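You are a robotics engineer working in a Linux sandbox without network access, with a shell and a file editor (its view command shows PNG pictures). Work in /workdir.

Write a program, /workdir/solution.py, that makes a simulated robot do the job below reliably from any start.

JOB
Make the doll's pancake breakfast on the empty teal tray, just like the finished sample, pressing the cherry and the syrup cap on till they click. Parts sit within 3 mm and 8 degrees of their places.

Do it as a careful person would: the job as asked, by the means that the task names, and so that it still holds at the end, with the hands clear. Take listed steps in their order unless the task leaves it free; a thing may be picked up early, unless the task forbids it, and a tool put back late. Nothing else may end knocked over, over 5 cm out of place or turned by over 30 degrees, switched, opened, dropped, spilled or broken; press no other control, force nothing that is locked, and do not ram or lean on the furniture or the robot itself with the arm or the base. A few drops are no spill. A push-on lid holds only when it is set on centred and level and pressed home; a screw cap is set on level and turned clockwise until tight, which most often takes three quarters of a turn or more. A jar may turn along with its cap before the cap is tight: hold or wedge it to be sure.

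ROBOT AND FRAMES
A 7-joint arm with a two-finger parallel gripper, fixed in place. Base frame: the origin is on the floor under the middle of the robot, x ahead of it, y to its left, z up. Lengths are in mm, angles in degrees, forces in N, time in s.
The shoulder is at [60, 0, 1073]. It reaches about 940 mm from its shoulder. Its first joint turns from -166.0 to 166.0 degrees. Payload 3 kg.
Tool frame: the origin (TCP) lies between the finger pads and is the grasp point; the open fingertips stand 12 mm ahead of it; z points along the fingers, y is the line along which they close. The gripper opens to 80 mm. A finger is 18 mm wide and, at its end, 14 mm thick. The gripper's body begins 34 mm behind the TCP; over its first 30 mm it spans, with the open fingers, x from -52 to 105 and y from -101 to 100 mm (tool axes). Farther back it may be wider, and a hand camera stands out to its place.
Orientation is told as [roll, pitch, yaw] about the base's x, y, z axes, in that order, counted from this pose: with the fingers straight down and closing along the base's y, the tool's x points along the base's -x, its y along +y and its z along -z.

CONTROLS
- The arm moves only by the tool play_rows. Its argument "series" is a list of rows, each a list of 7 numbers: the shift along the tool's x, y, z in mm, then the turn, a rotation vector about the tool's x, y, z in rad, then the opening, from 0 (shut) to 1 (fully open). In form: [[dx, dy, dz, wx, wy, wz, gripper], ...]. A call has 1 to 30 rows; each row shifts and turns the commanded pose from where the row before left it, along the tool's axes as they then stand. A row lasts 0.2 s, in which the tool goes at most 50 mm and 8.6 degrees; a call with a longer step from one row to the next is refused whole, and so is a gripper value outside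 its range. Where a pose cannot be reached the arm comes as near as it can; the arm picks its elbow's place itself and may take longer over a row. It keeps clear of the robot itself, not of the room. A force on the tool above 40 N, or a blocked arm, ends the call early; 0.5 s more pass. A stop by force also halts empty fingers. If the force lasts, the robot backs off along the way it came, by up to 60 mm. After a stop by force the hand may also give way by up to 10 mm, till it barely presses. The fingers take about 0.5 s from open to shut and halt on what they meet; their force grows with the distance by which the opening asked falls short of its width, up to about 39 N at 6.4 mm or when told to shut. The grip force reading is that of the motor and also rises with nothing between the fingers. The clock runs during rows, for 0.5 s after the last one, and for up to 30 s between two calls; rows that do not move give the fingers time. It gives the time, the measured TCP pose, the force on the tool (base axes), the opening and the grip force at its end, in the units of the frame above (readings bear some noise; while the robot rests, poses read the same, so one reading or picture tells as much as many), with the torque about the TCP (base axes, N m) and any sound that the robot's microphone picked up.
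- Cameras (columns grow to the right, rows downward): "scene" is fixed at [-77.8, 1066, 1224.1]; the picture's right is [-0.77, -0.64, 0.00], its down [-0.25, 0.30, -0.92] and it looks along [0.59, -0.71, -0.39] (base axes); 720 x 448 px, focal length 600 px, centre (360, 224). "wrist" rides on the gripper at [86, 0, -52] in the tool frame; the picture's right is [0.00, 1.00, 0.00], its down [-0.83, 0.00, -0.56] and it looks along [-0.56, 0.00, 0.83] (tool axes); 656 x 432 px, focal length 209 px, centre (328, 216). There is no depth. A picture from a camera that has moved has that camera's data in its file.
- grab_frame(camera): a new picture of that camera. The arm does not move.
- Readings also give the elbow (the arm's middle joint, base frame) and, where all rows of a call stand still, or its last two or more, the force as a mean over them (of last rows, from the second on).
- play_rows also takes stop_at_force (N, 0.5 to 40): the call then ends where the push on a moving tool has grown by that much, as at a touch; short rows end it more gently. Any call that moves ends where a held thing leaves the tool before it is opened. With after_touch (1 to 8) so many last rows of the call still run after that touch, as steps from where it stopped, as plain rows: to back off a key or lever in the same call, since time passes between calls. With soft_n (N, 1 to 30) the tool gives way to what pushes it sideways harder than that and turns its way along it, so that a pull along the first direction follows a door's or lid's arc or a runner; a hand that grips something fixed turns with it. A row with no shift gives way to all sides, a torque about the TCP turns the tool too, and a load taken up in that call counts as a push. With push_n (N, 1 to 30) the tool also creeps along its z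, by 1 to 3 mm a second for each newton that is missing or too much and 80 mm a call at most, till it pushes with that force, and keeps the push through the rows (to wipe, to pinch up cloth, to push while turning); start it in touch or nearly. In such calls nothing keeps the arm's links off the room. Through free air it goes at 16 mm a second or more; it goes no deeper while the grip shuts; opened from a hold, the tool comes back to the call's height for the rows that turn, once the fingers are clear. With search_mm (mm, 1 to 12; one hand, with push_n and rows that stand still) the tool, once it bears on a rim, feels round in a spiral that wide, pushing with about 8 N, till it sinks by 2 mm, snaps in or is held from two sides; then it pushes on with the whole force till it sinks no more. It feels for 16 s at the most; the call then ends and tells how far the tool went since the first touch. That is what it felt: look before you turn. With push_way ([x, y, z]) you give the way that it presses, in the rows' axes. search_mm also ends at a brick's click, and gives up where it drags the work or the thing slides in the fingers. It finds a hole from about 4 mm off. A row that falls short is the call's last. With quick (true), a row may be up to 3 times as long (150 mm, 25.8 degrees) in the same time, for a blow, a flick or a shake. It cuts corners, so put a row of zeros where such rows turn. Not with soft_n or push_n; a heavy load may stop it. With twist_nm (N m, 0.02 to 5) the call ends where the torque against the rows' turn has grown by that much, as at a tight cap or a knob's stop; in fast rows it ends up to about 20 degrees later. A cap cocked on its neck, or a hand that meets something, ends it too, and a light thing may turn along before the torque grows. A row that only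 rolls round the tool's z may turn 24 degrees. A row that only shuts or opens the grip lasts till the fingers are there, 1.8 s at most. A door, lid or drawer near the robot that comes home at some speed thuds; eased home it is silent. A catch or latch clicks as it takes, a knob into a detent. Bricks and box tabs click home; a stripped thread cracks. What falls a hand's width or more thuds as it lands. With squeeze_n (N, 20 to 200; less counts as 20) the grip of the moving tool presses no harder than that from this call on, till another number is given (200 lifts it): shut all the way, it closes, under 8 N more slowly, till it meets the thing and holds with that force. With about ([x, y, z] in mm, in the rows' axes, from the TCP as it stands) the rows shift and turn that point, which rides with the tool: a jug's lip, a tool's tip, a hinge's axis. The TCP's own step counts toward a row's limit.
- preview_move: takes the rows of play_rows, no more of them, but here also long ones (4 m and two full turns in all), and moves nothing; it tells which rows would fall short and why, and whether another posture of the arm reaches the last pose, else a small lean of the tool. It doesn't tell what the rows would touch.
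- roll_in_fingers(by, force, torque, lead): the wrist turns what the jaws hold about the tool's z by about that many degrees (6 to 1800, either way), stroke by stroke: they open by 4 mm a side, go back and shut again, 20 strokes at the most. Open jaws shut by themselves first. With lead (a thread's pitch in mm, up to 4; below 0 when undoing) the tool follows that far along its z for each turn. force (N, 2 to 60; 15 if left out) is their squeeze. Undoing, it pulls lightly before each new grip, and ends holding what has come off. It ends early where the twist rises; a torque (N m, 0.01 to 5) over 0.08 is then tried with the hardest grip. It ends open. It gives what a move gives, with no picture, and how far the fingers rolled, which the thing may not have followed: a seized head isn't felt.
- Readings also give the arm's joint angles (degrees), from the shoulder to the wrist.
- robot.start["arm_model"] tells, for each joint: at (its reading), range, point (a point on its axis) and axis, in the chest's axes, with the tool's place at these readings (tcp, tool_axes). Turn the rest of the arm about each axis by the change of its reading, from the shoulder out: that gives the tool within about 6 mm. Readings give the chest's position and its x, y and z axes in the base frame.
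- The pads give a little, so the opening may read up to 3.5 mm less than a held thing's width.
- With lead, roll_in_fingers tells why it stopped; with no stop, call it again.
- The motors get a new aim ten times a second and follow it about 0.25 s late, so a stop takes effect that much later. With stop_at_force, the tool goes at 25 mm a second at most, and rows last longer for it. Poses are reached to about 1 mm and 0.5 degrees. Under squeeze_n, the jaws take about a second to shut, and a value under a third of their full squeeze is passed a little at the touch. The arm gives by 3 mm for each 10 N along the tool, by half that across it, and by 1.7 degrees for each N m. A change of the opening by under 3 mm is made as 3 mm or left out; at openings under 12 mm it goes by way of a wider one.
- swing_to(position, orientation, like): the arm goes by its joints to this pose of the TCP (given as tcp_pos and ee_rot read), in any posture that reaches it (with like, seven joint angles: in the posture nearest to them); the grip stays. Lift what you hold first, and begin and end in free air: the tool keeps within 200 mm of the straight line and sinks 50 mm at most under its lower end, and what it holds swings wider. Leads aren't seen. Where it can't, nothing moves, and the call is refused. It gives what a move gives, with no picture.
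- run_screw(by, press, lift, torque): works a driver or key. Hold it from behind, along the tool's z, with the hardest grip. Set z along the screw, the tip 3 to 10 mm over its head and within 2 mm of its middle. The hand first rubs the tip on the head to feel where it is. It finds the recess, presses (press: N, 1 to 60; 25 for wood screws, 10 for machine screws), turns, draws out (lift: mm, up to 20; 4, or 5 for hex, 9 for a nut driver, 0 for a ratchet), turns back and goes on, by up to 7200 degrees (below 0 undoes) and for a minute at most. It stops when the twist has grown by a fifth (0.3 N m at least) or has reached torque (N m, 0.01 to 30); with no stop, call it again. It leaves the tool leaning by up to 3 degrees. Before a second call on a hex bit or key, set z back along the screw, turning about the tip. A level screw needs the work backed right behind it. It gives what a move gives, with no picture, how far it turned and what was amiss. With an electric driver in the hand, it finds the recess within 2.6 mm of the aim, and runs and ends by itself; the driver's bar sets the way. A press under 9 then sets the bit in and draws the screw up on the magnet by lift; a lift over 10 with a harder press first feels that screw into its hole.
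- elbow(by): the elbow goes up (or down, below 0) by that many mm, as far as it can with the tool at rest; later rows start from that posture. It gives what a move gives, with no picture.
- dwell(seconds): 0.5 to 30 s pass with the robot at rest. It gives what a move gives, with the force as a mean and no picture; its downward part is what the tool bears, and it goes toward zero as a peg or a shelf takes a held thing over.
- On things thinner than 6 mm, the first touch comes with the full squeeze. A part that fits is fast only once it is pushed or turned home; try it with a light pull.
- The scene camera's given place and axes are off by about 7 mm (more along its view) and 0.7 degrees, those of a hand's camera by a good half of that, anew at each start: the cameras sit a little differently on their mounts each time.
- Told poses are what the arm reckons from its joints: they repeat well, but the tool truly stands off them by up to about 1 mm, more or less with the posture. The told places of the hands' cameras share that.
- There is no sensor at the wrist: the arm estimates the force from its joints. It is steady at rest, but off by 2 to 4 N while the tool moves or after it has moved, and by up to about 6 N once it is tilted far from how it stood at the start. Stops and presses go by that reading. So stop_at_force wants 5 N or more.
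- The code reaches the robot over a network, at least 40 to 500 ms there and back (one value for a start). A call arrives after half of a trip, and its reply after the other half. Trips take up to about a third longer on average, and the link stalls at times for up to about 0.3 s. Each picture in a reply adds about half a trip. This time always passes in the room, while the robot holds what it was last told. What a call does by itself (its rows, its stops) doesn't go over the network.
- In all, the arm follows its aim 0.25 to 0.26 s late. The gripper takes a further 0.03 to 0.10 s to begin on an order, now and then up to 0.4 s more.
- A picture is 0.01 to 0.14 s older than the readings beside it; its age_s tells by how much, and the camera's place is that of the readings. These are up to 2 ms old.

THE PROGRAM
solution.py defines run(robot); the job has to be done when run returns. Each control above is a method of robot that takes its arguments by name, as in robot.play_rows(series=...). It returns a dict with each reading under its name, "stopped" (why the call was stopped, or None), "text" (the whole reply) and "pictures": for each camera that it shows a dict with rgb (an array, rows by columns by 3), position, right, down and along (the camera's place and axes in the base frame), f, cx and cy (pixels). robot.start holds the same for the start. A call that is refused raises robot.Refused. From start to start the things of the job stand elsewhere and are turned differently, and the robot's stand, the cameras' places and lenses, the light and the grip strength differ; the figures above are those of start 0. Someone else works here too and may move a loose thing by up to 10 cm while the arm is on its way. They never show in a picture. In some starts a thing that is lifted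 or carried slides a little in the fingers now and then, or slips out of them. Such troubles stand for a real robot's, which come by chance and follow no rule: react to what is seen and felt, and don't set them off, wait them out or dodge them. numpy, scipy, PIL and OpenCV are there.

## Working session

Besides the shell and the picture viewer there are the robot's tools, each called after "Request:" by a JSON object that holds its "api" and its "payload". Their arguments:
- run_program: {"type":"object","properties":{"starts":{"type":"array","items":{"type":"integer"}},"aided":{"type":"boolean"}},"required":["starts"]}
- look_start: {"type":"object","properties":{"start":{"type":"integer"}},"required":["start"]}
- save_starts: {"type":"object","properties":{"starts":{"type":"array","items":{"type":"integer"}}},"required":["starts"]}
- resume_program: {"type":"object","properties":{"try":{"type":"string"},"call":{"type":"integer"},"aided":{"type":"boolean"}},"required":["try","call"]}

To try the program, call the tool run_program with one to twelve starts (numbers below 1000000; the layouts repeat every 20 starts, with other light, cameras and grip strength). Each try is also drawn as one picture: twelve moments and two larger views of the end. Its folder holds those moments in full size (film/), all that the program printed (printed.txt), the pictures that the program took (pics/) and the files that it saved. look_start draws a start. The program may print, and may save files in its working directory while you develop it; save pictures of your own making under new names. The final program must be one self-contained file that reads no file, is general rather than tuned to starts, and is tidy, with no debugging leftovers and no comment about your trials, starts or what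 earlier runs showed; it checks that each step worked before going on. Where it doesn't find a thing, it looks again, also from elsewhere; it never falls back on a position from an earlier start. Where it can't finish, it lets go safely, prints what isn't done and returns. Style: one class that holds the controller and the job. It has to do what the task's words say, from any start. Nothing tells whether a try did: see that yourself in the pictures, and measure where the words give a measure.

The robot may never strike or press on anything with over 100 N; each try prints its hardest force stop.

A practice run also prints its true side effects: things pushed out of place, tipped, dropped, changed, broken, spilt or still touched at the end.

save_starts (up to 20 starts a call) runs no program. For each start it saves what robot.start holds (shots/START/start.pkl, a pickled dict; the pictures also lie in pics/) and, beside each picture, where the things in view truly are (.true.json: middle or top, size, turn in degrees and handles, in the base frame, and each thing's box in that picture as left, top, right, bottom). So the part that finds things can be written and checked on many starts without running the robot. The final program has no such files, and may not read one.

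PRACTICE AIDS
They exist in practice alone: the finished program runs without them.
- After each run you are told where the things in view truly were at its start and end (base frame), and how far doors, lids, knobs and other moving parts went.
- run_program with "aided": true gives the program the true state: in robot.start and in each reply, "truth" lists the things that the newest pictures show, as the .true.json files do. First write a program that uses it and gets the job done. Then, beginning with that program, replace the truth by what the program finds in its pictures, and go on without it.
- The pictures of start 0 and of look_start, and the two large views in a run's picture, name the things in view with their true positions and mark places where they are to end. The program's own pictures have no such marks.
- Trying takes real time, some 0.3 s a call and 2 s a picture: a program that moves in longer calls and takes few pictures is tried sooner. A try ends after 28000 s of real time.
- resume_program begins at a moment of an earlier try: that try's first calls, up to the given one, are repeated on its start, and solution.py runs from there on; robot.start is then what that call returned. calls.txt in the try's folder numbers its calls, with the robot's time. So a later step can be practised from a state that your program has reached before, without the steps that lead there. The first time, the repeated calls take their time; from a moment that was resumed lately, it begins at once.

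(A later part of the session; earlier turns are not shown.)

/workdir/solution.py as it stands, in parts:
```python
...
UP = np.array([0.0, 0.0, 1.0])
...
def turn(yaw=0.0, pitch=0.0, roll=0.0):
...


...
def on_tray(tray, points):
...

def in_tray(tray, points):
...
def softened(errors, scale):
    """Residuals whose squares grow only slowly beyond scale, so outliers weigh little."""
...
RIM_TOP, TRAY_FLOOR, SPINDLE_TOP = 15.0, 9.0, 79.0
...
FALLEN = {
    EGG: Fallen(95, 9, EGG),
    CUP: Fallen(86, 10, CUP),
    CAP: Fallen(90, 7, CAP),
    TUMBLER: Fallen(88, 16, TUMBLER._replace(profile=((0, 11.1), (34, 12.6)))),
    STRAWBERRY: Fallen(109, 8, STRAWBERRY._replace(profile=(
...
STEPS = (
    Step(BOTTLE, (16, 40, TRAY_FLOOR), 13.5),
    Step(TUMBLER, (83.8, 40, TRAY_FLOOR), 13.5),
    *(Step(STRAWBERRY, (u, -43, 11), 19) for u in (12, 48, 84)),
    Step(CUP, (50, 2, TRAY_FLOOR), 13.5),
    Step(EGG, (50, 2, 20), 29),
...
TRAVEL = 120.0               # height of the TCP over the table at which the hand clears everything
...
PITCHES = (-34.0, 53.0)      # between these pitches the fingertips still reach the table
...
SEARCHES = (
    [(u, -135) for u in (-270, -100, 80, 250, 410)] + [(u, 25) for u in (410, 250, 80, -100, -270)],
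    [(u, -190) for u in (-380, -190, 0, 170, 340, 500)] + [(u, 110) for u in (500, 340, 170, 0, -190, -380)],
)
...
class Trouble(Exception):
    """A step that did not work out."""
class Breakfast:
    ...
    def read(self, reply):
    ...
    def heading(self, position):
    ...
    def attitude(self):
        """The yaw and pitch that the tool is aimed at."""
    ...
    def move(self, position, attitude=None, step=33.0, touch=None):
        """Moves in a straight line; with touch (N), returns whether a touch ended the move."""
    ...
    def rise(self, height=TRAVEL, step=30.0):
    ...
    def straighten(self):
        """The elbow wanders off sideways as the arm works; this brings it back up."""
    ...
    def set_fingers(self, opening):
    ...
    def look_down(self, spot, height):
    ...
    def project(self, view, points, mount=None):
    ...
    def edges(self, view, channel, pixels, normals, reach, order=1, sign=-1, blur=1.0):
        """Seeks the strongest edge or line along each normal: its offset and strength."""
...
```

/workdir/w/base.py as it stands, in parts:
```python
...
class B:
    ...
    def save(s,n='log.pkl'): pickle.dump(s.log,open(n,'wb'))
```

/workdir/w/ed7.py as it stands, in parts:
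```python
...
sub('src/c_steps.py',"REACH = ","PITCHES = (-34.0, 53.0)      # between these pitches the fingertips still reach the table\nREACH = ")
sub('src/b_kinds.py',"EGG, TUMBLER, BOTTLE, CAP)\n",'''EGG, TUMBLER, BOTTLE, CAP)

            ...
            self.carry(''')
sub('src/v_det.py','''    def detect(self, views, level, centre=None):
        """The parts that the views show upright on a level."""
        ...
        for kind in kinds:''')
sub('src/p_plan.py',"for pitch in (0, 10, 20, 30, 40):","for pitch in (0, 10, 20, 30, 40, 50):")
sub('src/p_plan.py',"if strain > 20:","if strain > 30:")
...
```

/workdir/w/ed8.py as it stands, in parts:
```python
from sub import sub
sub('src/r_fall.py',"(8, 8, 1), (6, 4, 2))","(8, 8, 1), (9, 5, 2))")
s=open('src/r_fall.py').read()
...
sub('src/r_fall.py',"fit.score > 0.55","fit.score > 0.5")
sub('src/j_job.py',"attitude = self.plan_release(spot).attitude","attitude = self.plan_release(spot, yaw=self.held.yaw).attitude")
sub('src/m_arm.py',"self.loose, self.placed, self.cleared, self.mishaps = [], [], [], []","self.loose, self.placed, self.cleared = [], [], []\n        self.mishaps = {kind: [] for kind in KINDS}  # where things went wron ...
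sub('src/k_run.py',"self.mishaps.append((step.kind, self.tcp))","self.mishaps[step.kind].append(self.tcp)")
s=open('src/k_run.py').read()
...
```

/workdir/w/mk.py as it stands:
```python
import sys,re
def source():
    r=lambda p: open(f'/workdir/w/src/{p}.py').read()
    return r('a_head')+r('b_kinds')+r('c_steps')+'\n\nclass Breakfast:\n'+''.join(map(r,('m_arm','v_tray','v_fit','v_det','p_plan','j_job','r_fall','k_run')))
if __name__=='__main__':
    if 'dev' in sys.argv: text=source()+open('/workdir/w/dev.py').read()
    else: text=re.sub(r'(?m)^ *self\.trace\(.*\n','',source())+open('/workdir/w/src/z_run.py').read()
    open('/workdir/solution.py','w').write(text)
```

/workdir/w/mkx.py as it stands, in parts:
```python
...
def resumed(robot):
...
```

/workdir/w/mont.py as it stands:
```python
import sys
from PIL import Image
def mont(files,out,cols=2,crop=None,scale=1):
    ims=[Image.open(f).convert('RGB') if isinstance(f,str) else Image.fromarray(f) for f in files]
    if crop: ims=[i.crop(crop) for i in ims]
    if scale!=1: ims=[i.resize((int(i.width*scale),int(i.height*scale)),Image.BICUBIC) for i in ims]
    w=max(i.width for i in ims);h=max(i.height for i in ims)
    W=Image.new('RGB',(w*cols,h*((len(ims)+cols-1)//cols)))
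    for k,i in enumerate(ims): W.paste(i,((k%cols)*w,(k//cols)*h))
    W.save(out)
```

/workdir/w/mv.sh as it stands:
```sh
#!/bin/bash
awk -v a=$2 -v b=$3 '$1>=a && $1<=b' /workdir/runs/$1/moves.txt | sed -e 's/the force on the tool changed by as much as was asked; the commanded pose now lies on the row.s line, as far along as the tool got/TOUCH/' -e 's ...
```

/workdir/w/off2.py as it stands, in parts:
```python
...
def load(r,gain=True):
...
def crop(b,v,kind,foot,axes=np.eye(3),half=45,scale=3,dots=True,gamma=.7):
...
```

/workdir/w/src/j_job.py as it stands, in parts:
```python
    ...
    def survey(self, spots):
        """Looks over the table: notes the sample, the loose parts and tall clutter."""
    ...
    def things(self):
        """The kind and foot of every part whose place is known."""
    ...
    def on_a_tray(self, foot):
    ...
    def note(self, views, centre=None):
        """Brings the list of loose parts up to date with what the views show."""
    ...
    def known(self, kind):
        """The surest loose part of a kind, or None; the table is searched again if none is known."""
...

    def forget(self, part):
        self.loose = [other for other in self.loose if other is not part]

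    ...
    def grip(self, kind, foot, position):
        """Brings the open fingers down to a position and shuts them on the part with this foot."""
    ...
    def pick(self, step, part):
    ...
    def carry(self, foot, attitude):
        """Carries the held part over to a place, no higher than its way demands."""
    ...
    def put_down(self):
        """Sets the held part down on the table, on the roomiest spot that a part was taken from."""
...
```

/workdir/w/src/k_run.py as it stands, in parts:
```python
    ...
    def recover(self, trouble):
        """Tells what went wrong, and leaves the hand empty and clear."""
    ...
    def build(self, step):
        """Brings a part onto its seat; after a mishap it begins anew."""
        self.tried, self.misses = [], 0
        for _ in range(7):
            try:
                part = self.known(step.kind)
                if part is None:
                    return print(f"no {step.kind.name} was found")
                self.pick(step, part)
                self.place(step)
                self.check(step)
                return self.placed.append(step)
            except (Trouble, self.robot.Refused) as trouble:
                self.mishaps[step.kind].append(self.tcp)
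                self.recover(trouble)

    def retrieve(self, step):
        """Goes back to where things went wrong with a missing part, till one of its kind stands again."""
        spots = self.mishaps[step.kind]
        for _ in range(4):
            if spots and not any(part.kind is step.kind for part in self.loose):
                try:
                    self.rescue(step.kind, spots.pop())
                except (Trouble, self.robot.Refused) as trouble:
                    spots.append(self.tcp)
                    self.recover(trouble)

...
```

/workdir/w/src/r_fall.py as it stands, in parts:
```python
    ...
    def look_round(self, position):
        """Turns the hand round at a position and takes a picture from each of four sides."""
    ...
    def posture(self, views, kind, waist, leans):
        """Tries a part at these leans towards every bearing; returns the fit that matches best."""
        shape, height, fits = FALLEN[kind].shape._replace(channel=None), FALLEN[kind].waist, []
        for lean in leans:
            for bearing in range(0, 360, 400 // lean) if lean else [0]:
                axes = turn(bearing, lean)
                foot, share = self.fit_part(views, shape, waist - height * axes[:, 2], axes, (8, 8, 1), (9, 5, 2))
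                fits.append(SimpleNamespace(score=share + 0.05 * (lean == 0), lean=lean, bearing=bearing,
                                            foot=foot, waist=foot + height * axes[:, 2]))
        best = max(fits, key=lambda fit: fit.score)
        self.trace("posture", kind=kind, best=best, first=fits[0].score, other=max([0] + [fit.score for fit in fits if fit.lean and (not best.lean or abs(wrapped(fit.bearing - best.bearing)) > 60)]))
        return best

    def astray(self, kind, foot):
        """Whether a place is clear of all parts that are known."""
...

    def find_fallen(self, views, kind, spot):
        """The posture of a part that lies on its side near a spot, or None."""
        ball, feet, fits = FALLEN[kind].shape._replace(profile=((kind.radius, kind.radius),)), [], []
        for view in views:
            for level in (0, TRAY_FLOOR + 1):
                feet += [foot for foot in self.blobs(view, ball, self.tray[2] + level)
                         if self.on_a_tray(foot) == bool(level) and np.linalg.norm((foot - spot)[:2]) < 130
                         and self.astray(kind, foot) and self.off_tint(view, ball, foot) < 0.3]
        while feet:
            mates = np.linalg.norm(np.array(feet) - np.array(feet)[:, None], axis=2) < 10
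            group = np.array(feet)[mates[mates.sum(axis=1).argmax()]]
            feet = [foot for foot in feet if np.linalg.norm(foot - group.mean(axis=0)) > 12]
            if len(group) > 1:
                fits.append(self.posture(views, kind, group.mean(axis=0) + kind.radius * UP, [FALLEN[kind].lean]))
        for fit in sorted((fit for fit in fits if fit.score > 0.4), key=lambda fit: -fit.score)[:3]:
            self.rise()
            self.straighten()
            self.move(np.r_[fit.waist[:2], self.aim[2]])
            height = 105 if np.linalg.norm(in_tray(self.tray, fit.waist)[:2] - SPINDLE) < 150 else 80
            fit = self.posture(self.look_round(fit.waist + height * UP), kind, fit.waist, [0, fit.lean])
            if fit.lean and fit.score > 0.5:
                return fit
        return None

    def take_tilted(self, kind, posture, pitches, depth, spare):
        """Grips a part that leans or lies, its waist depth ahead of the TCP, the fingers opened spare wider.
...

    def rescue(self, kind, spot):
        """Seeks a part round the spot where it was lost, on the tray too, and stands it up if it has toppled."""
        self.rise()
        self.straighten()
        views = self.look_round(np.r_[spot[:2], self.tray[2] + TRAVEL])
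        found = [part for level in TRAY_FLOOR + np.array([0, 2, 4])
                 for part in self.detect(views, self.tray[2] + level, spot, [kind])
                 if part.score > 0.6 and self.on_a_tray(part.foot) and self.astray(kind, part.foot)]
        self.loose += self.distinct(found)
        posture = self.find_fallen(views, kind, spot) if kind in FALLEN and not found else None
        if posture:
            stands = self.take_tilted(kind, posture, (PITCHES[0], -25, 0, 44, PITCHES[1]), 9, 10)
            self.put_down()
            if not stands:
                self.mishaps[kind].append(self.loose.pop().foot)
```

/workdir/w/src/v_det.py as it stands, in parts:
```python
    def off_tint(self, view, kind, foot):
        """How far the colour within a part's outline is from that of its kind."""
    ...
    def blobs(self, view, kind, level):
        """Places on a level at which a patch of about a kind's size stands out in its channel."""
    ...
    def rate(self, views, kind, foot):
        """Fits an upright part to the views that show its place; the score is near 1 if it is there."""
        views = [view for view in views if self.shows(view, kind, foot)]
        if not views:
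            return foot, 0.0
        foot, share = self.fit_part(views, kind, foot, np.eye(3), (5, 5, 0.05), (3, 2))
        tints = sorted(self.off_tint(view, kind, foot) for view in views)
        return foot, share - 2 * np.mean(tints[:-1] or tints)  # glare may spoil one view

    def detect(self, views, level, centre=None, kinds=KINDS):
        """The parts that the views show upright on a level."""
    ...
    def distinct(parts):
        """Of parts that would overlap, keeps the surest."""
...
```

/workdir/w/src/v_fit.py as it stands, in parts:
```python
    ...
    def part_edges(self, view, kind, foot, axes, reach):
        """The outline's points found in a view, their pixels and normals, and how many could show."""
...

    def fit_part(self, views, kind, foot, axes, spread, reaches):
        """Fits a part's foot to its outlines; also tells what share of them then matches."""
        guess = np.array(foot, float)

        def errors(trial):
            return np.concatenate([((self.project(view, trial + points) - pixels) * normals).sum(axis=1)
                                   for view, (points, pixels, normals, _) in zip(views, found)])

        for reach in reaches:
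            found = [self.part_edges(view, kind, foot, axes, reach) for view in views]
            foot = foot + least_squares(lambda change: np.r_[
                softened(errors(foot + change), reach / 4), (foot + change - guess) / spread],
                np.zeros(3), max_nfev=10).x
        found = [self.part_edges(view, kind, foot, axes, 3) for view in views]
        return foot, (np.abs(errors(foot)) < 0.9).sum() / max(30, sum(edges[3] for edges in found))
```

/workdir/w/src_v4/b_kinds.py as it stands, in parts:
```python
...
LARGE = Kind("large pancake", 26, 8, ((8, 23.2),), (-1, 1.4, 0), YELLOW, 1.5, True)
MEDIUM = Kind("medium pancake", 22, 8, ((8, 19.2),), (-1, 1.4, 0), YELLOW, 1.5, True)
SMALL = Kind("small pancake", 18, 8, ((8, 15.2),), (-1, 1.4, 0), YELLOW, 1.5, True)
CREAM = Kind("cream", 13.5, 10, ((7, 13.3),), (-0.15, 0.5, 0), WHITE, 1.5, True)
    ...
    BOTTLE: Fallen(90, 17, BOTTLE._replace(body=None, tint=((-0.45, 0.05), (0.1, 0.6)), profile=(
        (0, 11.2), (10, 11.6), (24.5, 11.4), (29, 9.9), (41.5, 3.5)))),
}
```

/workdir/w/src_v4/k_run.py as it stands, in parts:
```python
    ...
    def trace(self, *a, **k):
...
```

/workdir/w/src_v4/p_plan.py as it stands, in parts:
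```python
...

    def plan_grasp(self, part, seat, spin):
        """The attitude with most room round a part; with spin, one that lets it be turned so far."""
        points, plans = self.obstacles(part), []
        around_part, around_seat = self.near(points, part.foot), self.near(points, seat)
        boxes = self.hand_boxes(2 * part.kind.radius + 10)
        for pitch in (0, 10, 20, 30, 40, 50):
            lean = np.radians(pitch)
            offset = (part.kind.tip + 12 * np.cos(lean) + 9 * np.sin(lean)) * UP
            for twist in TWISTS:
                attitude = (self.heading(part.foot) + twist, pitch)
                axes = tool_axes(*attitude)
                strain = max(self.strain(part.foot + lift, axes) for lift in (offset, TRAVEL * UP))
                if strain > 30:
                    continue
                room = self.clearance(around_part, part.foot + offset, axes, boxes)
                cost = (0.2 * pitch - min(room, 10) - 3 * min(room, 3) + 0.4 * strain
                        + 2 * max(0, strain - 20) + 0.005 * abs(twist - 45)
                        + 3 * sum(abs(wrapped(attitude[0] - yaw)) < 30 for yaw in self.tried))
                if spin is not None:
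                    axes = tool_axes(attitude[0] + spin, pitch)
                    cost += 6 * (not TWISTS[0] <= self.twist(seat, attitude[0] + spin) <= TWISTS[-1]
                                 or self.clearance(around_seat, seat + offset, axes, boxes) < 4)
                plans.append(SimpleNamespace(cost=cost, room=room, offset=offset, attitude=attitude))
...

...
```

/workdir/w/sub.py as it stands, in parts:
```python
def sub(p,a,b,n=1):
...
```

```bash
cd /workdir/runs/038_start5094; awk '$1>=78 && $1<=140' moves.txt | cut -c1-250 | sed 's/the commanded pose is now the measured one//' | grep -v " q .* elbow"; sed -n 74,92p trace.txt | cut -c1-200
```

```text
78 2 None 151.1 [407.7, -116.6, 811.1] [0.0, 0.1, 26.4] [-0.6, 0.1, 1.1] 34.3 0.0 q -29.5  None  [] 
79 9 6.0 153.5 [407.8, -116.3, 788.4] [0.1, 0.0, 26.9] [-0.4, 0.7, 2.0] 34.3 0.1 q -21.9  None  [] 
80 6 6.0 155.4 [407.6, -116.1, 783.4] [0.1, 0.0, 26.8] [-0.2, 0.5, 3.1] 34.3 0.1 q -20.0  None  [] 
81 3 None 157.0 [407.5, -116.1, 783.7] [0.1, 0.0, 26.8] [-0.6, 0.7, 3.5] 22.8 21.5 q -20.1  None  [] 
82 4 None 158.4 [407.5, -116.0, 815.2] [0.1, 0.0, 26.8] [0.3, 0.6, 0.7] 22.8 20.6 q -33.2  None  [] | tumbler [0.4,0.2,7.2] tilt 1 yaw -106.0
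83 20 None 163.0 [575.4, -15.3, 815.9] [0.0, 0.1, -61.8] [-0.9, 0.8, 2.8] 22.8 20.9 q -39.0  None  [] | tumbler [0.4,-0.2,6.9] tilt 1 yaw 165.0
84 2 None 164.0 [575.4, -15.1, 811.0] [0.0, 0.1, -61.8] [-0.4, 0.6, 0.7] 22.8 21.1 q -38.3  None  [] | tumbler [0.3,-0.3,7.0] tilt 1 yaw 165.0
86 3 None 165.4 [574.7, -14.6, 804.9] [0.0, 0.1, -61.8] [-0.1, 0.9, 1.9] 22.8 21.3 q -37.4  None  [] | tumbler [0.4,0.5,6.9] tilt 1 yaw 165.0
87 11 6.0 167.7 [574.7, -14.6, 796.0] [0.0, 0.1, -61.8] [0.0, -1.3, 1.9] 22.8 21.5 q -36.0  stopped in row 8: the force on the tool changed by as much as was asked; the commanded pose now lies on the row's line, as far along as the tool got  [] | tum
88 5 6.0 169.0 [574.6, -14.7, 795.8] [0.0, 0.1, -61.8] [-1.2, -0.2, 3.0] 22.8 21.0 q -35.9  stopped in row 4: the force on the tool changed by as much as was asked; the commanded pose now lies on the row's line, as far along as the tool got  [] | tum
89 3 None 170.2 [574.8, -14.8, 799.3] [0.1, -0.4, -61.3] [-0.2, -0.3, 2.0] 22.8 20.6 q -36.4  None  [] | tumbler [-0.2,0.1,7.3] tilt 1 yaw 166.0
90 3 None 171.5 [574.7, -14.7, 815.1] [0.1, -0.4, -61.3] [-0.3, 0.7, 0.4] 22.8 21.2 q -38.7  None  [] | tumbler [-0.4,0.1,7.1] tilt 1 yaw 166.0
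91 10 None 174.3 [448.2, -117.1, 815.9] [0.2, 0.0, -111.6] [-1.2, 1.6, 0.6] 22.8 20.5 q -53.3  None  [] | tumbler [0.0,-0.2,6.9] tilt 1 yaw 115.0
92 2 None 175.3 [448.0, -116.8, 805.9] [0.2, 0.0, -111.5] [-0.3, 0.6, 1.0] 22.8 20.9 q -49.4  None  [] | tumbler [-0.2,0.0,6.9] tilt 1 yaw 115.0
93 18 6.0 179.5 [447.6, -116.5, 783.8] [0.2, 0.0, -111.6] [0.5, 2.0, 3.8] 22.8 21.2 q -43.4  stopped in row 17: the force on the tool changed by as much as was asked; the commanded pose now lies on the row's line, as far along as the tool got  [] | t
94 3 None 180.9 [447.6, -116.5, 783.8] [0.2, 0.0, -111.6] [0.6, 2.0, 3.6] 31.6 0.1 q -43.3  None  [] 
95 4 None 182.3 [447.6, -116.9, 803.4] [-0.3, 0.1, -111.6] [0.0, 1.1, 1.1] 31.6 0.2 q -49.8  None  [] 
96 4 None 183.7 [448.2, -116.6, 880.1] [-0.3, -0.2, -112.0] [-0.4, 0.8, 1.3] 31.6 0.0 q -96.1  None  [] 
98 4 None 186.3 [448.5, -116.1, 949.9] [-0.2, -0.2, -111.9] [0.3, 0.1, 1.5] 31.6 0.0 q -119.9  None  [] 
99 0 None 191.2 [448.2, -116.4, 949.9] [-0.1, 0.3, -112.0] [-0.6, 1.5, 1.6] 31.6 0.1 q 21.4 swing_to None  [] 
100 26 None 197.0 [544.3, -75.0, 880.1] [0.0, 0.0, 58.2] [-1.4, 1.4, 2.8] 34.7 0.1 q 19.3  None  [] 
102 5 None 198.8 [447.6, -117.1, 880.3] [-0.2, -0.2, 58.3] [0.4, 0.5, 1.5] 34.7 0.1 q 16.6  None  [] 
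103 3 None 200.0 [448.1, -116.9, 828.0] [-0.1, -0.1, 58.3] [-0.3, -0.2, 1.0] 34.7 0.1 q 14.7  None  [] 
105 2 None 202.2 [448.3, -116.2, 811.3] [0.0, 0.0, 58.3] [1.1, 0.9, 2.3] 34.7 0.0 q 16.3  None  [] 
106 9 6.0 204.7 [448.8, -116.3, 788.4] [0.0, 0.0, 58.3] [-0.6, -0.1, 1.3] 34.7 0.0 q 12.4  None  [] 
107 6 6.0 206.5 [448.8, -116.7, 783.6] [0.0, 0.0, 58.3] [-1.0, 0.8, 2.1] 34.7 0.0 q 11.5  None  [] 
108 3 None 208.1 [448.7, -116.7, 783.8] [0.0, 0.0, 58.3] [-0.7, 0.8, 1.9] 23.5 20.6 q 11.6  None  [] 
109 4 None 209.6 [448.2, -116.6, 815.2] [0.0, 0.0, 58.3] [0.3, 2.1, 2.3] 23.5 21.1 q 17.0  None  [] | tumbler [0.4,-0.0,7.2] tilt 1 yaw 115.0
110 24 None 215.0 [575.1, -14.1, 814.6] [-0.1, -0.3, -61.3] [-0.7, 0.3, 1.9] 23.1 21.0 q -3.3  None  [] | tumbler [0.2,-0.0,16.6] tilt 1 yaw -8.0
111 2 None 216.0 [575.0, -15.3, 811.0] [-0.2, 0.1, -61.8] [-0.5, 1.3, 0.6] 23.1 20.5 q -3.0  None  [] | tumbler [0.2,0.2,16.0] tilt 0 yaw -9.0
113 3 None 217.4 [575.2, -14.8, 805.0] [-0.3, 0.1, -61.8] [-0.2, 1.2, 2.6] 23.1 20.5 q -3.0  None  [] | tumbler [-0.1,-0.2,16.0] tilt 0 yaw -9.0
114 11 6.0 218.8 [575.1, -14.8, 804.8] [-0.3, 0.2, -61.8] [-0.1, 0.8, 2.9] 23.1 20.4 q -3.0  stopped in row 4: the force on the tool changed by as much as was asked; the commanded pose now lies on the row's line, as far along as the tool got  [] | tu
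115 3 None 220.0 [574.8, -14.7, 808.7] [0.4, -0.2, -61.8] [-0.6, 1.3, 1.3] 23.1 21.2 q -3.0  None  [] | tumbler [-0.3,-0.1,16.7] tilt 1 yaw -9.0
116 2 None 221.0 [574.8, -14.7, 815.2] [0.3, -0.1, -61.8] [-0.5, 1.0, 1.0] 23.1 20.5 q -3.1  None  [] | tumbler [-0.3,-0.1,16.2] tilt 1 yaw -9.0
117 10 None 223.6 [447.9, -117.0, 815.1] [0.2, -0.1, -111.4] [-0.6, 0.7, -0.3] 23.1 20.1 q -16.1  None  [] | tumbler [0.1,0.0,16.1] tilt 0 yaw -58.0
118 2 None 224.7 [447.9, -117.1, 805.3] [0.2, -0.1, -111.4] [-0.2, 0.2, 0.7] 23.1 20.8 q -14.6  None  [] | tumbler [0.2,-0.0,16.3] tilt 0 yaw -58.0
119 18 6.0 227.4 [448.3, -117.1, 793.0] [0.2, 0.0, -111.9] [0.0, 0.1, 2.4] 23.1 20.5 q -12.7  stopped in row 11: the force on the tool changed by as much as was asked; the commanded pose now lies on the row's line, as far along as the tool got  [] | 
120 9 6.0 228.7 [448.2, -116.9, 792.9] [-0.2, 0.1, -111.9] [0.8, 1.5, 1.3] 23.1 21.3 q -12.5  stopped in row 4: the force on the tool changed by as much as was asked; the commanded pose now lies on the row's line, as far along as the tool got  [] | t
121 3 None 230.2 [448.2, -117.0, 792.9] [-0.2, 0.1, -111.9] [0.8, 1.4, 1.1] 32.3 0.1 q -12.5  None  [] 
122 4 None 231.6 [447.8, -116.6, 812.6] [0.1, 0.0, -111.5] [-0.6, 0.8, 1.2] 32.3 0.0 q -15.9  None  [] 
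123 4 None 233.0 [447.5, -116.4, 879.6] [0.1, 0.0, -111.5] [-0.7, 1.1, 1.0] 32.3 0.0 q -20.8  None  [] 
124 17 None 237.1 [540.5, -66.9, 879.9] [0.0, 0.1, -6.7] [-0.7, -0.4, 0.7] 32.3 0.0 q -11.3  None  [] 
126 5 None 238.9 [447.4, -116.8, 880.5] [0.0, -0.2, -6.9] [-0.2, 2.1, 1.0] 32.3 0.0 q -15.9  None  [] 
127 3 None 240.1 [447.6, -116.3, 827.4] [0.0, -0.1, -6.8] [0.2, 0.7, 2.0] 32.3 0.0 q -14.2  None  [] 
129 2 None 242.2 [448.2, -117.2, 810.8] [0.0, -0.1, -6.8] [0.9, 0.0, 2.0] 32.3 0.1 q -12.5  None  [] 
130 9 6.0 244.6 [449.3, -117.4, 789.3] [0.0, -0.1, -6.8] [-1.2, -0.4, 2.3] 32.3 0.0 q -9.6  None  [] 
131 7 6.0 246.6 [449.0, -117.2, 784.8] [0.0, -0.1, -6.8] [-0.9, -0.1, 2.5] 32.3 0.1 q -8.9  None  [] 
132 3 None 248.4 [449.0, -117.2, 784.7] [0.0, -0.1, -6.8] [-0.9, -0.1, 2.5] 23.1 20.0 q -8.9  None  [] 
133 4 None 249.9 [448.6, -117.0, 816.6] [0.0, -0.1, -6.8] [-0.8, 0.2, 1.0] 23.1 20.1 q -13.2  None  [] | tumbler [0.6,-0.1,8.6] tilt 0 yaw -59.0
134 15 None 253.7 [574.7, -14.1, 816.7] [0.4, -0.2, -61.2] [-1.8, 1.4, 2.4] 23.1 20.1 q -17.8  None  [] | tumbler [0.5,-0.6,8.7] tilt 0 yaw -113.0
135 2 None 254.7 [574.8, -14.5, 812.7] [0.0, 0.0, -61.6] [0.2, 1.3, 2.3] 23.1 20.0 q -17.7  None  [] | tumbler [0.8,-0.5,7.7] tilt 0 yaw -113.0
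137 4 None 256.3 [574.7, -15.7, 806.1] [0.0, 0.0, -61.6] [-0.2, 0.5, 2.6] 23.1 19.4 q -17.2  None  [] | tumbler [0.9,-0.3,8.1] tilt 0 yaw -113.0
138 11 6.0 259.1 [575.1, -16.0, 793.5] [0.0, 0.0, -61.5] [-2.3, 1.4, 1.8] 23.1 19.6 q -17.6  stopped in row 11: the force on the tool changed by as much as was asked; the commanded pose now lies on the row's line, as far along as the tool got  [] | t
139 3 None 260.5 [575.1, -16.1, 793.5] [0.0, 0.0, -61.5] [-1.9, 1.4, 1.4] 32.3 0.1 q -17.6  None  [] 
140 4 None 261.9 [575.0, -16.2, 813.0] [0.0, 0.0, -61.5] [-0.5, -0.6, 0.5] 32.3 0.1 q -19.3  None  [] 
[282 p65 t502] down left=57.19 clicked=False
[285 p66 t504] check off=[0.2,-0.2,0.0] score=0.75 marks=130 clicked=False
[306 p76 t531] survey cpu=17.59 n=7 samples=([-359.4,0.4,2.1]) clutter=69 loose=((small pa,1.00,[94,-106]),(small pa,1.00,[306,27]),(cream,0.99,[-112,-115]),(medium p,0.99,[-131,-199]),(medium p,0.96,
[331 p88 t591] survey cpu=16.43 n=8 samples=([-359.4,0.4,2.1]) clutter=90 loose=((small pa,1.00,[94,-105]),(small pa,1.00,[306,27]),(medium p,1.00,[-131,-199]),(cream,0.99,[-112,-115]),(medium p,0.96,
[331 p88 t591] grasp kind=syrup cap at=[555.4,-70.4,760.0] score=0.93 room=11.33 att=(71.93,0)
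[336 p90 t617] near foot=[555.6,-70.7,760.0] kind=syrup cap scores=(1.00,1.00)
[340 p90 t624] picked yaw=None foot=[-0.3,-0.0,15.2] w=12.90
[343 p91 t630] hover step=syrup cap plan={cost=-9.83 room=3.28 lift=0 attitude=(-9.15,0)} tray=[0.5,-0.1,0.1,0.1] marks=168
[346 p91 t637] down left=2.00 clicked=False
[347 p91 t639] press left=0.70 clicked=True
[352 p92 t644] check off=[0.9,1.1,0.0] score=0.92 marks=204 clicked=True
[361 p96 t659] grasp kind=large pancake at=[508.0,166.4,772.9] score=0.72 room=6.03 att=(-14.62,0)
[367 p98 t671] near foot=[508.3,166.1,773.1] kind=large pancake scores=(0.69,0.96)
[371 p98 t678] picked yaw=None foot=[-0.0,0.0,14.0] w=40.80
[374 p99 t684] hover step=large pancake plan={cost=-2.81 room=2.02 lift=12.00 attitude=(79.65,0)} tray=[0.4,0.1,-0.0,0.0] marks=149
[377 p99 t690] down left=49.13 clicked=False
[380 p100 t693] check off=[0.0,0.1,-0.0] score=0.67 marks=147 clicked=False
[380 p100 t693] grasp kind=medium pancake at=[343.1,207.8,760.0] score=1.00 room=21.06 att=(81.28,0)
[386 p102 t700] near foot=[343.3,207.7,760.0] kind=medium pancake scores=(1.00,1.00)
```

```bash
cd /workdir/runs; grep -l "slipped" 0[1-3]*/printed.txt | xargs grep -H slipped; cat ../w/jumps.py; cd ../w; for p in 021 023 026 031 038; do python jumps.py $p; done 2>&1 | cut -c1-200 | tail -40
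```

```text
017_start101/printed.txt:the large pancake slipped out
017_start122/printed.txt:the large pancake slipped out
017_start206/printed.txt:the small pancake slipped out
017_start269/printed.txt:the medium pancake slipped out
021_start206/printed.txt:the egg slipped out
023_start2063/printed.txt:the egg slipped out
031_start3159/printed.txt:the tumbler slipped out
038_start3159/printed.txt:the small pancake slipped out
038_start5094/printed.txt:the large pancake slipped out
import glob,re,numpy as np,sys
for f in sorted(sum((glob.glob(f'/workdir/runs/{p}_*/moves.txt') for p in sys.argv[1:]),[])):
    prev=None
    for l in open(f):
        m=re.search(r'\| (.*?) \[(.*?)\] tilt (\d+)',l)
        if not m: prev=None; continue
        p=np.array(eval(m.group(2))); w=l.split()
        if prev is not None and prev[0]==m.group(1) and w[2]=='None' and (np.abs(p-prev[1]).max()>1.9 or abs(int(m.group(3))-prev[2])>3) and np.abs(prev[1][:2]).max()<8:
            print(f.split('/')[3],w[0],'rows',w[1],m.group(1),prev[1],prev[2],'->',p,m.group(3))
        prev=(m.group(1),p,int(m.group(3)))
021_start1058 242 rows 6 large pancake [-1.5  0.4  8.8] 1 -> [-1.5  1.2 12.4] 0
023_start2021 99 rows 23 strawberry [ 0.5 -1.   6.4] 1 -> [0.6 1.6 5.9] 1
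023_start2042 138 rows 22 strawberry [ 3.4 -0.6  5.9] 2 -> [ 1.4 -0.4  6.5] 2
023_start2063 219 rows 29 egg [ 0.7 -0.5  8.9] 1 -> [10.6 84.3 47.8] 88
023_start2063 277 rows 9 large pancake [ 2.  -0.6  9.1] 1 -> [ 2.4  0.2 14.3] 2
023_start2063 281 rows 6 large pancake [ 2.5 -0.8 14.3] 2 -> [ 3.7 -6.1 64.4] 0
023_start2168 52 rows 20 syrup bottle [-1.7 -0.1 -1.2] 1 -> [ 0.5 -1.  -2.1] 1
023_start2168 139 rows 23 strawberry [-1.2  0.4  5.8] 0 -> [1.1 0.6 5.3] 0
026_start3033 75 rows 23 tumbler [ 1.2 -1.2  7.8] 1 -> [-1.7 -1.1  8.1] 1
026_start3033 96 rows 30 strawberry [ 0.7 -1.3  5. ] 0 -> [0.8 1.  4.7] 0
026_start3033 138 rows 30 strawberry [0.3 0.6 3.9] 0 -> [-1.7 -0.3  4.2] 0
026_start3159 200 rows 14 large pancake [ 2.1 -1.   8.9] 1 -> [ 2.3  0.1 10.4] 5
026_start3180 97 rows 29 strawberry [-0.5  1.2  6.3] 0 -> [-0.9 -0.8  6.6] 0
026_start3180 162 rows 18 egg cup [-1.4  0.2 10.6] 0 -> [ 0.2  0.8 10.6] 20
026_start3180 165 rows 18 egg cup [ 0.2  0.6 10.8] 20 -> [-1.4 -0.1 10.6] 0
031_start1058 360 rows 13 small pancake [ 0.  -0.   9.6] 2 -> [-2.5 -0.2 13.5] 1
031_start3159 129 rows 14 tumbler [-0.5 -0.2  7.3] 1 -> [-12.6  28.   44.5] 88
031_start3159 271 rows 23 egg [ 0.6 -0.5  3.8] 1 -> [-0.2 -0.2  5.8] 1
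031_start4064 117 rows 23 strawberry [0.3 0.9 3.2] 0 -> [ 0.4 -1.3  3. ] 1
031_start4064 180 rows 27 egg [-0.   1.6  4. ] 1 -> [ 0.5 -0.9  3.2] 1
031_start4148 162 rows 30 strawberry [1.2 0.3 2.6] 1 -> [-1.1 -0.6  2.8] 1
038_start3159 183 rows 23 egg [ 0.9 -0.5  9.6] 2 -> [-0.2  0.4 13.9] 7
038_start3159 332 rows 17 small pancake [-1.  -0.2 13.5] 0 -> [36.1 -2.3 81.4] 44
038_start5094 110 rows 24 tumbler [ 0.4 -0.   7.2] 1 -> [ 0.2 -0.  16.6] 1
038_start5094 265 rows 8 large pancake [ 1.4 -0.2 10.2] 1 -> [-10.6  28.2  89.5] 3
038_start5136 198 rows 25 strawberry [-1.   0.   2.3] 0 -> [1.1 0.2 3.1] 0
```

```bash
cd /workdir/w; cp -r src src_v5; cp dev.py dev_v5.py; python - <<'E'
from sub import sub
f='src/v_fit.py'
s=open(f).read(); i=s.index('    def fit_part(')
s=s[:i]+'''    def fit_part(self, views, kind, foot, axes, spread, reaches):
        """Fits a part to its outlines: returns its foot, its axes and the share of the outlines that matches.

        spread tells how far its foot may shift and, with two more entries, how far it may tilt (0.01 rad).
        """
        guess, still = np.array(foot, float), np.zeros(len(spread))

        def tilt(change):
            return Rotation.from_rotvec(np.r_[change[3:], 0, 0, 0][:3] / 100).as_matrix()

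        def errors(change):
            trial, turned = foot + change[:3], tilt(change).T
            return np.concatenate([((self.project(view, trial + points @ turned) - pixels) * normals).sum(axis=1)
                                   for view, (points, pixels, normals, _) in zip(views, found)])

        for reach in reaches:
            found = [self.part_edges(view, kind, foot, axes, reach) for view in views]
            best = least_squares(lambda change: np.r_[
                softened(errors(change), reach / 4), np.r_[foot + change[:3] - guess, change[3:]] / spread],
                still, max_nfev=10).x
            foot, axes = foot + best[:3], tilt(best) @ axes
        found = [self.part_edges(view, kind, foot, axes, 3) for view in views]
        return foot, axes, (np.abs(errors(still)) < 0.9).sum() / max(30, sum(edges[3] for edges in found))
'''
open(f,'w').write(s)
sub('src/v_det.py','foot, share = self.fit_part(','foot, _, share = self.fit_part(')
f='src/r_fall.py'
sub(f,'''                foot, share = self.fit_part(views, shape, waist - height * axes[:, 2], axes, (8, 8, 1), (9, 5, 2))''',
'''                foot, _, share = self.fit_part(views, shape, waist - height * axes[:, 2], axes, (8, 8, 1), (9, 5, 2))''')
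sub(f,'''    def find_fallen(self, views, kind, spot):
        """The posture of a part that lies on its side near a spot, or None."""
        ball, feet, fits = FALLEN[kind].shape._replace(profile=((kind.radius, kind.radius),)), [], []
        for view in views:
            for level in (0, TRAY_FLOOR + 1):
                feet += [foot for foot in self.blobs(view, ball, self.tray[2] + level)
                         if self.on_a_tray(foot) == bool(level) and np.linalg.norm((foot - spot)[:2]) < 130
                         and self.astray(kind, foot) and self.off_tint(view, ball, foot) < 0.3]
        while feet:
            mates = np.linalg.norm(np.array(feet) - np.array(feet)[:, None], axis=2) < 10
            group = np.array(feet)[mates[mates.sum(axis=1).argmax()]]
            feet = [foot for foot in feet if np.linalg.norm(foot - group.mean(axis=0)) > 12]
            if len(group) > 1:
                fits.append(self.posture(views, kind, group.mean(axis=0) + kind.radius * UP, [FALLEN[kind].lean]))
        for fit in''','''    def patches(self, views, shape, spot, levels):
        """Places near a spot, on one of these levels, at which several views show a shape's colour."""
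        feet = np.reshape([foot for view in views for level in levels
                           for foot in self.blobs(view, shape, self.tray[2] + level)
                           if np.linalg.norm((foot - spot)[:2]) < 130 and self.off_tint(view, shape, foot) < 0.3], (-1, 3))
        while len(feet):
            mates = np.linalg.norm((feet - feet[:, None]) * [1, 1, 10], axis=2) < 10
            group = feet[mates[mates.sum(axis=1).argmax()]]
            if len(group) < 2:
                return
            yield group.mean(axis=0)
            feet = feet[np.linalg.norm((feet - group.mean(axis=0)) * [1, 1, 1.3], axis=1) > 12]

    def find_perched(self, views, kind, spot):
        """A flat part that rests on other things near a spot, level or not, or None."""
        tops, parts = np.array([foot + other.height * UP for other, foot in self.things() if other.soft]), []
        for foot in self.patches(views, kind, spot, range(2, 66, 8)):
            for start in [turn(), *(turn(bearing, 40) for bearing in range(0, 360, 90))]:
                top = foot + kind.height * UP
                foot_, axes, score = self.fit_part(views, kind, top - kind.height * start[:, 2], start, (10, 10, 10, 40, 40), (12, 9, 6, 3, 2))
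                top = foot_ + kind.height * axes[:, 2]
                if np.linalg.norm(tops - top, axis=1).min() > 7.5:
                    parts.append(SimpleNamespace(kind=kind, foot=foot_ + kind.height / 2 * (axes[:, 2] - UP), score=score, slope=axes[:, 2] * [1, 1, 0]))
        self.trace("perched", parts=sorted(parts, key=lambda part: -part.score)[:3], n=len(parts))
        return max((part for part in parts if part.score > 0.45), key=lambda part: part.score, default=None)

    def take_perched(self, part):
        """Grips a flat part as it rests, across its level width as far as there is room."""
        plan = self.plan_grasp(part, part.foot, None, part.slope)
        if plan.room < -1:
            raise Trouble(f"there is no room to take the {part.kind.name}")
        self.opening = 2 * part.kind.radius + 10
        self.rise()
        self.move(np.r_[part.foot[:2], self.aim[2]], plan.attitude)
        self.tried.append(plan.attitude[0])
        self.grip(part.kind, part.foot - part.kind.radius * np.linalg.norm(part.slope) * UP, part.foot + plan.offset)

    def find_fallen(self, views, kind, spot):
        """The posture of a part that lies on its side near a spot, or None."""
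        ball = FALLEN[kind].shape._replace(profile=((kind.radius, kind.radius),))
        fits = [self.posture(views, kind, foot + kind.radius * UP, [FALLEN[kind].lean])
                for level in (0, TRAY_FLOOR + 1) for foot in self.patches(views, ball, spot, [level])
                if self.on_a_tray(foot) == bool(level) and self.astray(kind, foot)]
        for fit in''')
s=open(f).read(); i=s.index('    def rescue(')
s=s[:i]+'''    def rescue(self, kind, spot):
        """Seeks a part round the spot where it was lost, on the tray too, and sets it right if it leans or lies."""
        self.rise()
        self.straighten()
        views = self.look_round(np.r_[spot[:2], self.tray[2] + TRAVEL])
        self.note(views, spot)
        if self.missing(kind):
            self.loose += self.distinct([
                part for level in TRAY_FLOOR + np.array([0, 2, 4])
                for part in self.detect(views, self.tray[2] + level, spot, [kind])
                if part.score > 0.6 and self.on_a_tray(part.foot) and self.astray(kind, part.foot)])
        if self.missing(kind) and kind.soft:
            part = self.find_perched(views, kind, spot)
            if part:
                self.take_perched(part)
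                self.put_down()
        elif self.missing(kind) and kind in FALLEN:
            posture = self.find_fallen(views, kind, spot)
            if posture:
                stands = self.take_tilted(kind, posture, (PITCHES[0], -25, 0, 44, PITCHES[1]), 9, 10)
                self.put_down()
                if not stands:
                    self.mishaps[kind].append(self.loose.pop().foot)
'''
open(f,'w').write(s)
f='src/p_plan.py'
sub(f,'''    def plan_grasp(self, part, seat, spin):
        """The attitude with most room round a part; with spin, one that lets it be turned so far."""''','''    def plan_grasp(self, part, seat, spin, slope=np.zeros(3)):
        """The attitude with most room round a part; with spin, one that lets it be turned so far."""''')
sub(f,'''                        + 3 * sum(abs(wrapped''','''                        + 40 * (axes[:, 1] @ slope) ** 2 + 3 * sum(abs(wrapped''')
f='src/j_job.py'
sub(f,'''    def forget(self, part):''','''    def missing(self, kind):
        """Whether fewer loose parts of a kind are known than are still needed."""
        return (sum(part.kind is kind for part in self.loose)
                < sum(step.kind is kind for step in STEPS if step not in self.placed))

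    def forget(self, part):''')
f='src/k_run.py'
sub(f,'''                self.mishaps[step.kind].append(self.tcp)
                self.recover(trouble)
''','''                spot = self.tcp
                self.mishaps[step.kind].append(spot)
                self.recover(trouble)
                if self.on_a_tray(spot):  # there a lost part would be in the way
                    self.retrieve(step)
''')
sub(f,'''        """Goes back to where things went wrong with a missing part, till one of its kind stands again."""''','''        """Goes back to where things went wrong with a missing part, till it stands again."""''')
sub(f,'''            if spots and not any(part.kind is step.kind for part in self.loose):''','''            if spots and self.missing(step.kind):''')
E
cat > x11.py <<'E'
def run(robot):
    b=resumed(robot); step=STEPS[11]
    b.cleared=[np.r_[p,760.] for p in ((328,412),(674,102),(426,142),(276,341),(566,-31),(648,183),(556,126),(366,238),(486,22),(523,60),(589,235),(655,-44))]
    b.placed=list(STEPS[:11]); spot=b.tcp; b.survey(SEARCHES[0])
    def state(tag):
        b.look_down(on_tray(b.tray,(0,-40,0)),240); T=b.robot.truth
        print(tag,b.robot.n,[(t['name'].split()[-1][:5],in_tray(b.tray,t['centre']).round().astype(int).tolist(),t['tilt']) for t in T if t['tilt']>5 or (('small' in t['name'] or 'cream' in t['name']) and b.on_a_tray(np.array(t['centre'])))],flush=True)
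    def fetch(step,spot):
        state('dropped'); b.mishaps[step.kind]=[spot]; b.tried=[]; b.retrieve(step); state('  after'); return not b.missing(step.kind)
    try:
      if fetch(step,spot):
        for k,u,v in ((11,60,-62),(11,-20,-25),(11,45,-12),(11,-95,-30),(11,-62,-14),(11,95,-20),(13,30,-45),(13,-50,-22)):
            step=STEPS[k]; b.tried=[]
            for _ in range(3):
                try: b.pick(step,b.known(step.kind)); break
                except Trouble as e: b.recover(e)
            b.carry(on_tray(b.tray,(u,v,93)),(b.heading(b.tray[:3])+40,0)); b.held=None; b.set_fingers(60)
            if not fetch(step,b.tcp): break
    finally:
        pickle.dump(dict(views=b.views,mount=b.mount,gain=b.gain,tray=b.tray,samples=b.samples,clutter=b.clutter),open('log.pkl','wb'))
E
python mkx.py 038_start3159 x11.py; python -m py_compile ../solution.py; cat off2.py
```

```text
import numpy as np, pickle, cv2, time, glob, json
from PIL import Image
from mont import mont
import mk
G={}; exec(compile(mk.source(),'built','exec'),G); globals().update({k:v for k,v in G.items() if not k.startswith('__')})
np.set_printoptions(precision=2,suppress=True,linewidth=170)
def load(r,gain=True):
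    d=pickle.load(open(f'../runs/{r}/log.pkl','rb'))
    b=Breakfast.__new__(Breakfast); b.mount=d['mount']; b.tray=d['tray']; b.samples=d['samples']; b.clutter=d['clutter']; b.gain=d['gain']; b.loose=[]; b.placed={}; b.shoulder=np.array([60,0,1073.]); b.held=None
    files=sorted(glob.glob(f'../runs/{r}/pics/*wrist.png'),key=lambda f:int(f.split('/')[-1].split('_')[0]))[-len(d['views']):]
    def V(i):
        m=d['views'][i]; b.tcp=m['tcp']; b.tool=m['tool']; b.width=m['width']; p,A=m['told']
        v=b.make_view(dict(rgb=np.array(Image.open(files[i]).convert('RGB')),position=p,right=A[:,0],down=A[:,1],along=A[:,2],f=208.7,cx=328,cy=216),m['width']); v.rgb*=b.gain; v.file=files[i]; v.meta=m
        return v
    return b,V,d
def crop(b,v,kind,foot,axes=np.eye(3),half=45,scale=3,dots=True,gamma=.7):
    P,px,n=b.outline(v,kind,foot,axes); c=px.mean(0).round().astype(int)
    im=cv2.getRectSubPix(v.rgb,(2*half+1,2*half+1),tuple(map(float,c))); im=np.uint8(255*np.clip(im/255,0,1)**gamma)
    im=cv2.resize(im,None,fx=scale,fy=scale,interpolation=cv2.INTER_CUBIC)
    if dots:
        for p in px[::2]: cv2.circle(im,tuple(((p-c+half+.5)*scale-.5).round().astype(int).tolist()),1,(0,255,0),-1)
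    return im
```

Request:
{"api": "resume_program", "payload": {"try": "038_start3159", "call": 332, "aided": true}}

```text
start 3159: the program ran to its end; ended at 643 s after 33 calls; force stops 0; side effects: none; picture: runs/039_start3159/film.png
truly, at the start (base frame, mm): doll breakfast tray middle [453.0, 297.0, 799.0], turned -45.0 degrees; large foam pancake middle [328.0, 412.0, 764.0], turned -28.0 degrees; large foam pancake middle [674.0, 102.0, 764.0], turned -179.0 degrees; medium foam pancake middle [426.0, 142.0, 764.0], turned 157.0 degrees; medium foam pancake middle [276.0, 341.0, 764.0], turned -47.0 degrees; small foam pancake middle [598.0, 76.0, 764.0], turned 133.0 degrees; small foam pancake middle [566.0, -31.0, 764.0], turned 60.0 degrees; foam cream swirl middle [344.0, 194.0, 765.0], turned 62.0 degrees; toy strawberry middle [648.0, 183.0, 770.0], turned 116.0 degrees; toy strawberry middle [556.0, 126.0, 770.0], turned 178.0 degrees; toy strawberry middle [366.0, 238.0, 770.0], turned 168.0 degrees; doll egg cup middle [486.0, 22.0, 770.0], turned -89.0 degrees; toy egg middle [523.0, 60.0, 771.0], turned -142.0 degrees; toy juice tumbler middle [589.0, 235.0, 776.0], turned 143.0 degrees; toy syrup bottle middle [655.0, -44.0, 781.0], turned 32.0 degrees; toy cherry middle [391.0, 442.0, 768.0], turned 169.0 degrees
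truly, at the end (base frame, mm): doll breakfast tray middle [452.0, 297.0, 799.0], turned -45.0 degrees; large foam pancake middle [413.0, 336.0, 785.0], turned -39.0 degrees; large foam pancake middle [413.0, 335.0, 777.0], turned -104.0 degrees; medium foam pancake middle [414.0, 336.0, 801.0], turned -130.0 degrees; medium foam pancake middle [413.0, 336.0, 793.0], turned -14.0 degrees; small foam pancake middle [598.0, 76.0, 764.0], turned 133.0 degrees; small foam pancake middle [453.0, 247.0, 785.0], turned 130.0 degrees; foam cream swirl middle [344.0, 194.0, 765.0], turned 62.0 degrees; toy strawberry middle [456.0, 233.0, 781.0], turned -10.0 degrees; toy strawberry middle [481.0, 207.0, 781.0], turned 45.0 degrees; toy strawberry middle [430.0, 258.0, 781.0], turned -45.0 degrees; doll egg cup middle [489.0, 263.0, 779.0], turned -111.0 degrees; toy egg middle [490.0, 264.0, 791.0], turned 131.0 degrees; toy juice tumbler middle [539.0, 266.0, 785.0], turned 13.0 degrees; toy syrup bottle middle [492.0, 314.0, 790.0], turned -45.0 degrees; toy cherry middle [391.0, 442.0, 768.0], turned 169.0 degrees
dropped 23 [('panca', [36, -35, 25], 45)]
  after 33 [('panca', [36, -35, 25], 45)]
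```

```bash
cd /workdir/w; cut -c1-700 ../runs/039_start3159/trace.txt; cat > u25.py <<'E'
from off2 import *
b,V,d=load('039_start3159')
vs=[V(i) for i in range(len(d['views']))][-5:-1]
c=np.array([453,247,785.])
ims=[crop(b,v,SMALL,c-4*UP,half=60,scale=2,dots=False) for v in vs]
Image.fromarray(np.hstack(ims)).save('a.png')
b.placed=list(STEPS[:11])
for f in b.patches(vs,SMALL,np.array([436.9,281.3,866]),range(2,66,8)): print(f)
for v in vs:
    print([ (f.round(),round(b.off_tint(v,SMALL,f),2)) for f in b.blobs(v,SMALL,b.tray[2]+18) if np.linalg.norm(f-c)<25])
E
python u25.py
```

```text
[21 p10 t597] survey cpu=19.36 n=5 samples=([-336.8,-12.5,-2.0]) clutter=100 loose=((cream,0.94,[-4,-150]),(syrup ca,0.85,[374,-49]),(cherry,0.83,[-145,59]),(small pa,0.75,[259,-53]),(medium p,0.45,[-186,199]))
[31 p15 t633] perched parts=({kind=small pancake foot=[355.0,193.3,814.0] score=0.34 slope=[-0.8,0.1,0.0]},{kind=small pancake foot=[353.3,186.0,813.6] score=0.29 slope=[-0.5,0.4,0.0]},{kind=small pancake foot=[344.7,192.2,811.0] score=0.23 slope=[0.7,-0.3,0.0]}) n=5
[350.35 188.25 810.05]
[]
[]
[]
[(array([432., 243., 778.]), np.float64(0.02))]
```

View /workdir/w/a.png

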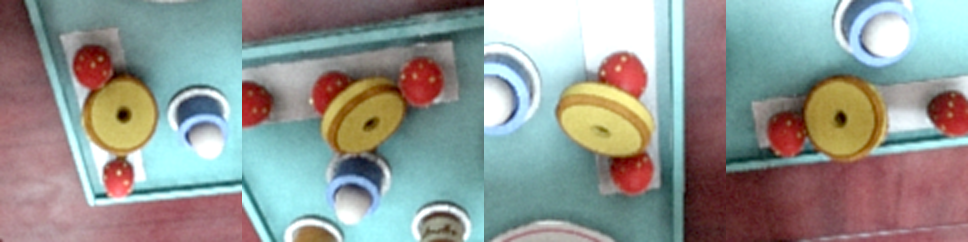

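```bash
cd /workdir/w; python - <<'E'
from sub import sub
sub('src/b_kinds.py','''(0, 11.2), (10, 11.6), (24.5, 11.4), (29, 9.9), (41.5, 3.5)))),
}
''','''(0, 11.2), (10, 11.6), (24.5, 11.4), (29, 9.9), (41.5, 3.5)))),
}
# The whole outlines of the flat kinds, which stay flat on the table but may perch on other things.
FLAT = {kind: kind._replace(channel=(0, 0.7, -0.7), profile=tuple(
    (z, kind.radius - inset) for z, inset in ((0, 2.5), (2.5, 0), (5.5, 0), (8, 2.5)))) for kind in (LARGE, MEDIUM, SMALL)}
FLAT[CREAM] = CREAM._replace(channel=(0.5, 0, 0), profile=((0, 12), (3, 13.5), (7, 13.3), (10, 7)))
''')
f='src/r_fall.py'
s=open(f).read(); i=s.index('    def find_perched('); j=s.index('    def take_perched(')
s=s[:i]+'''    def find_perched(self, views, kind, spot):
        """A flat part that rests on other things near a spot, level or not, or None."""
        shape, half, parts = FLAT[kind]._replace(channel=None), kind.height / 2, []
        known = np.array([foot + other.height / 2 * UP for other, foot in self.things()])
        for rough in self.patches(views, FLAT[kind], spot, range(2, 66, 8)):
            for axes in [turn(), *(turn(bearing, 40) for bearing in range(0, 360, 90))]:
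                foot, axes, score = self.fit_part(views, shape, rough + half * (UP - axes[:, 2]), axes,
                                                  (10, 10, 10, 40, 40), (12, 9, 6, 3, 2))
                middle = foot + half * axes[:, 2]
                if np.linalg.norm(known - middle, axis=1).min() > 7:
                    parts.append(SimpleNamespace(kind=kind, foot=middle - half * UP, score=score,
                                                 slope=axes[:, 2] * [1, 1, 0]))
        self.trace("perched", parts=sorted(parts, key=lambda part: -part.score)[:3], n=len(parts))
        return max((part for part in parts if part.score > 0.45), key=lambda part: part.score, default=None)

'''+s[j:]
s=s.replace('if self.missing(kind) and kind.soft:','if self.missing(kind) and kind in FLAT:')
open(f,'w').write(s)
E
cat > u25.py <<'E'
from off2 import *
import sys
b,V,d=load('039_start3159')
vs=[V(i) for i in range(len(d['views']))][-5:-1]
b.placed=list(STEPS[:11]); b.trace=lambda tag,parts,n: print(n,[(p.foot.round(1),round(p.score,2),p.slope.round(2)) for p in parts])
spot=np.array([436.9,281.3,866])
for f in b.patches(vs,FLAT[SMALL],spot,range(2,66,8)): print(f)
t=time.time(); p=b.find_perched(vs,SMALL,spot); print(time.time()-t)
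E
python u25.py
```

```text
[451.96 245.13 778.05]
[412.26 343.43 794.05]
[537.16 266.83 802.05]
[449.06 251.16 794.05]
[416.37 337.82 802.05]
[414.38 328.36 810.05]
19 [(array([452.7, 247.2, 782.1]), np.float64(0.54), array([-0.13,  0.68,  0.  ])), (array([452.7, 247.2, 781.9]), np.float64(0.54), array([-0.13,  0.68,  0.  ])), (array([452.7, 247.1, 782.1]), np.float64(0.54), array([-0.13,  0.68,  0.  ]))]
2.7713019847869873
```

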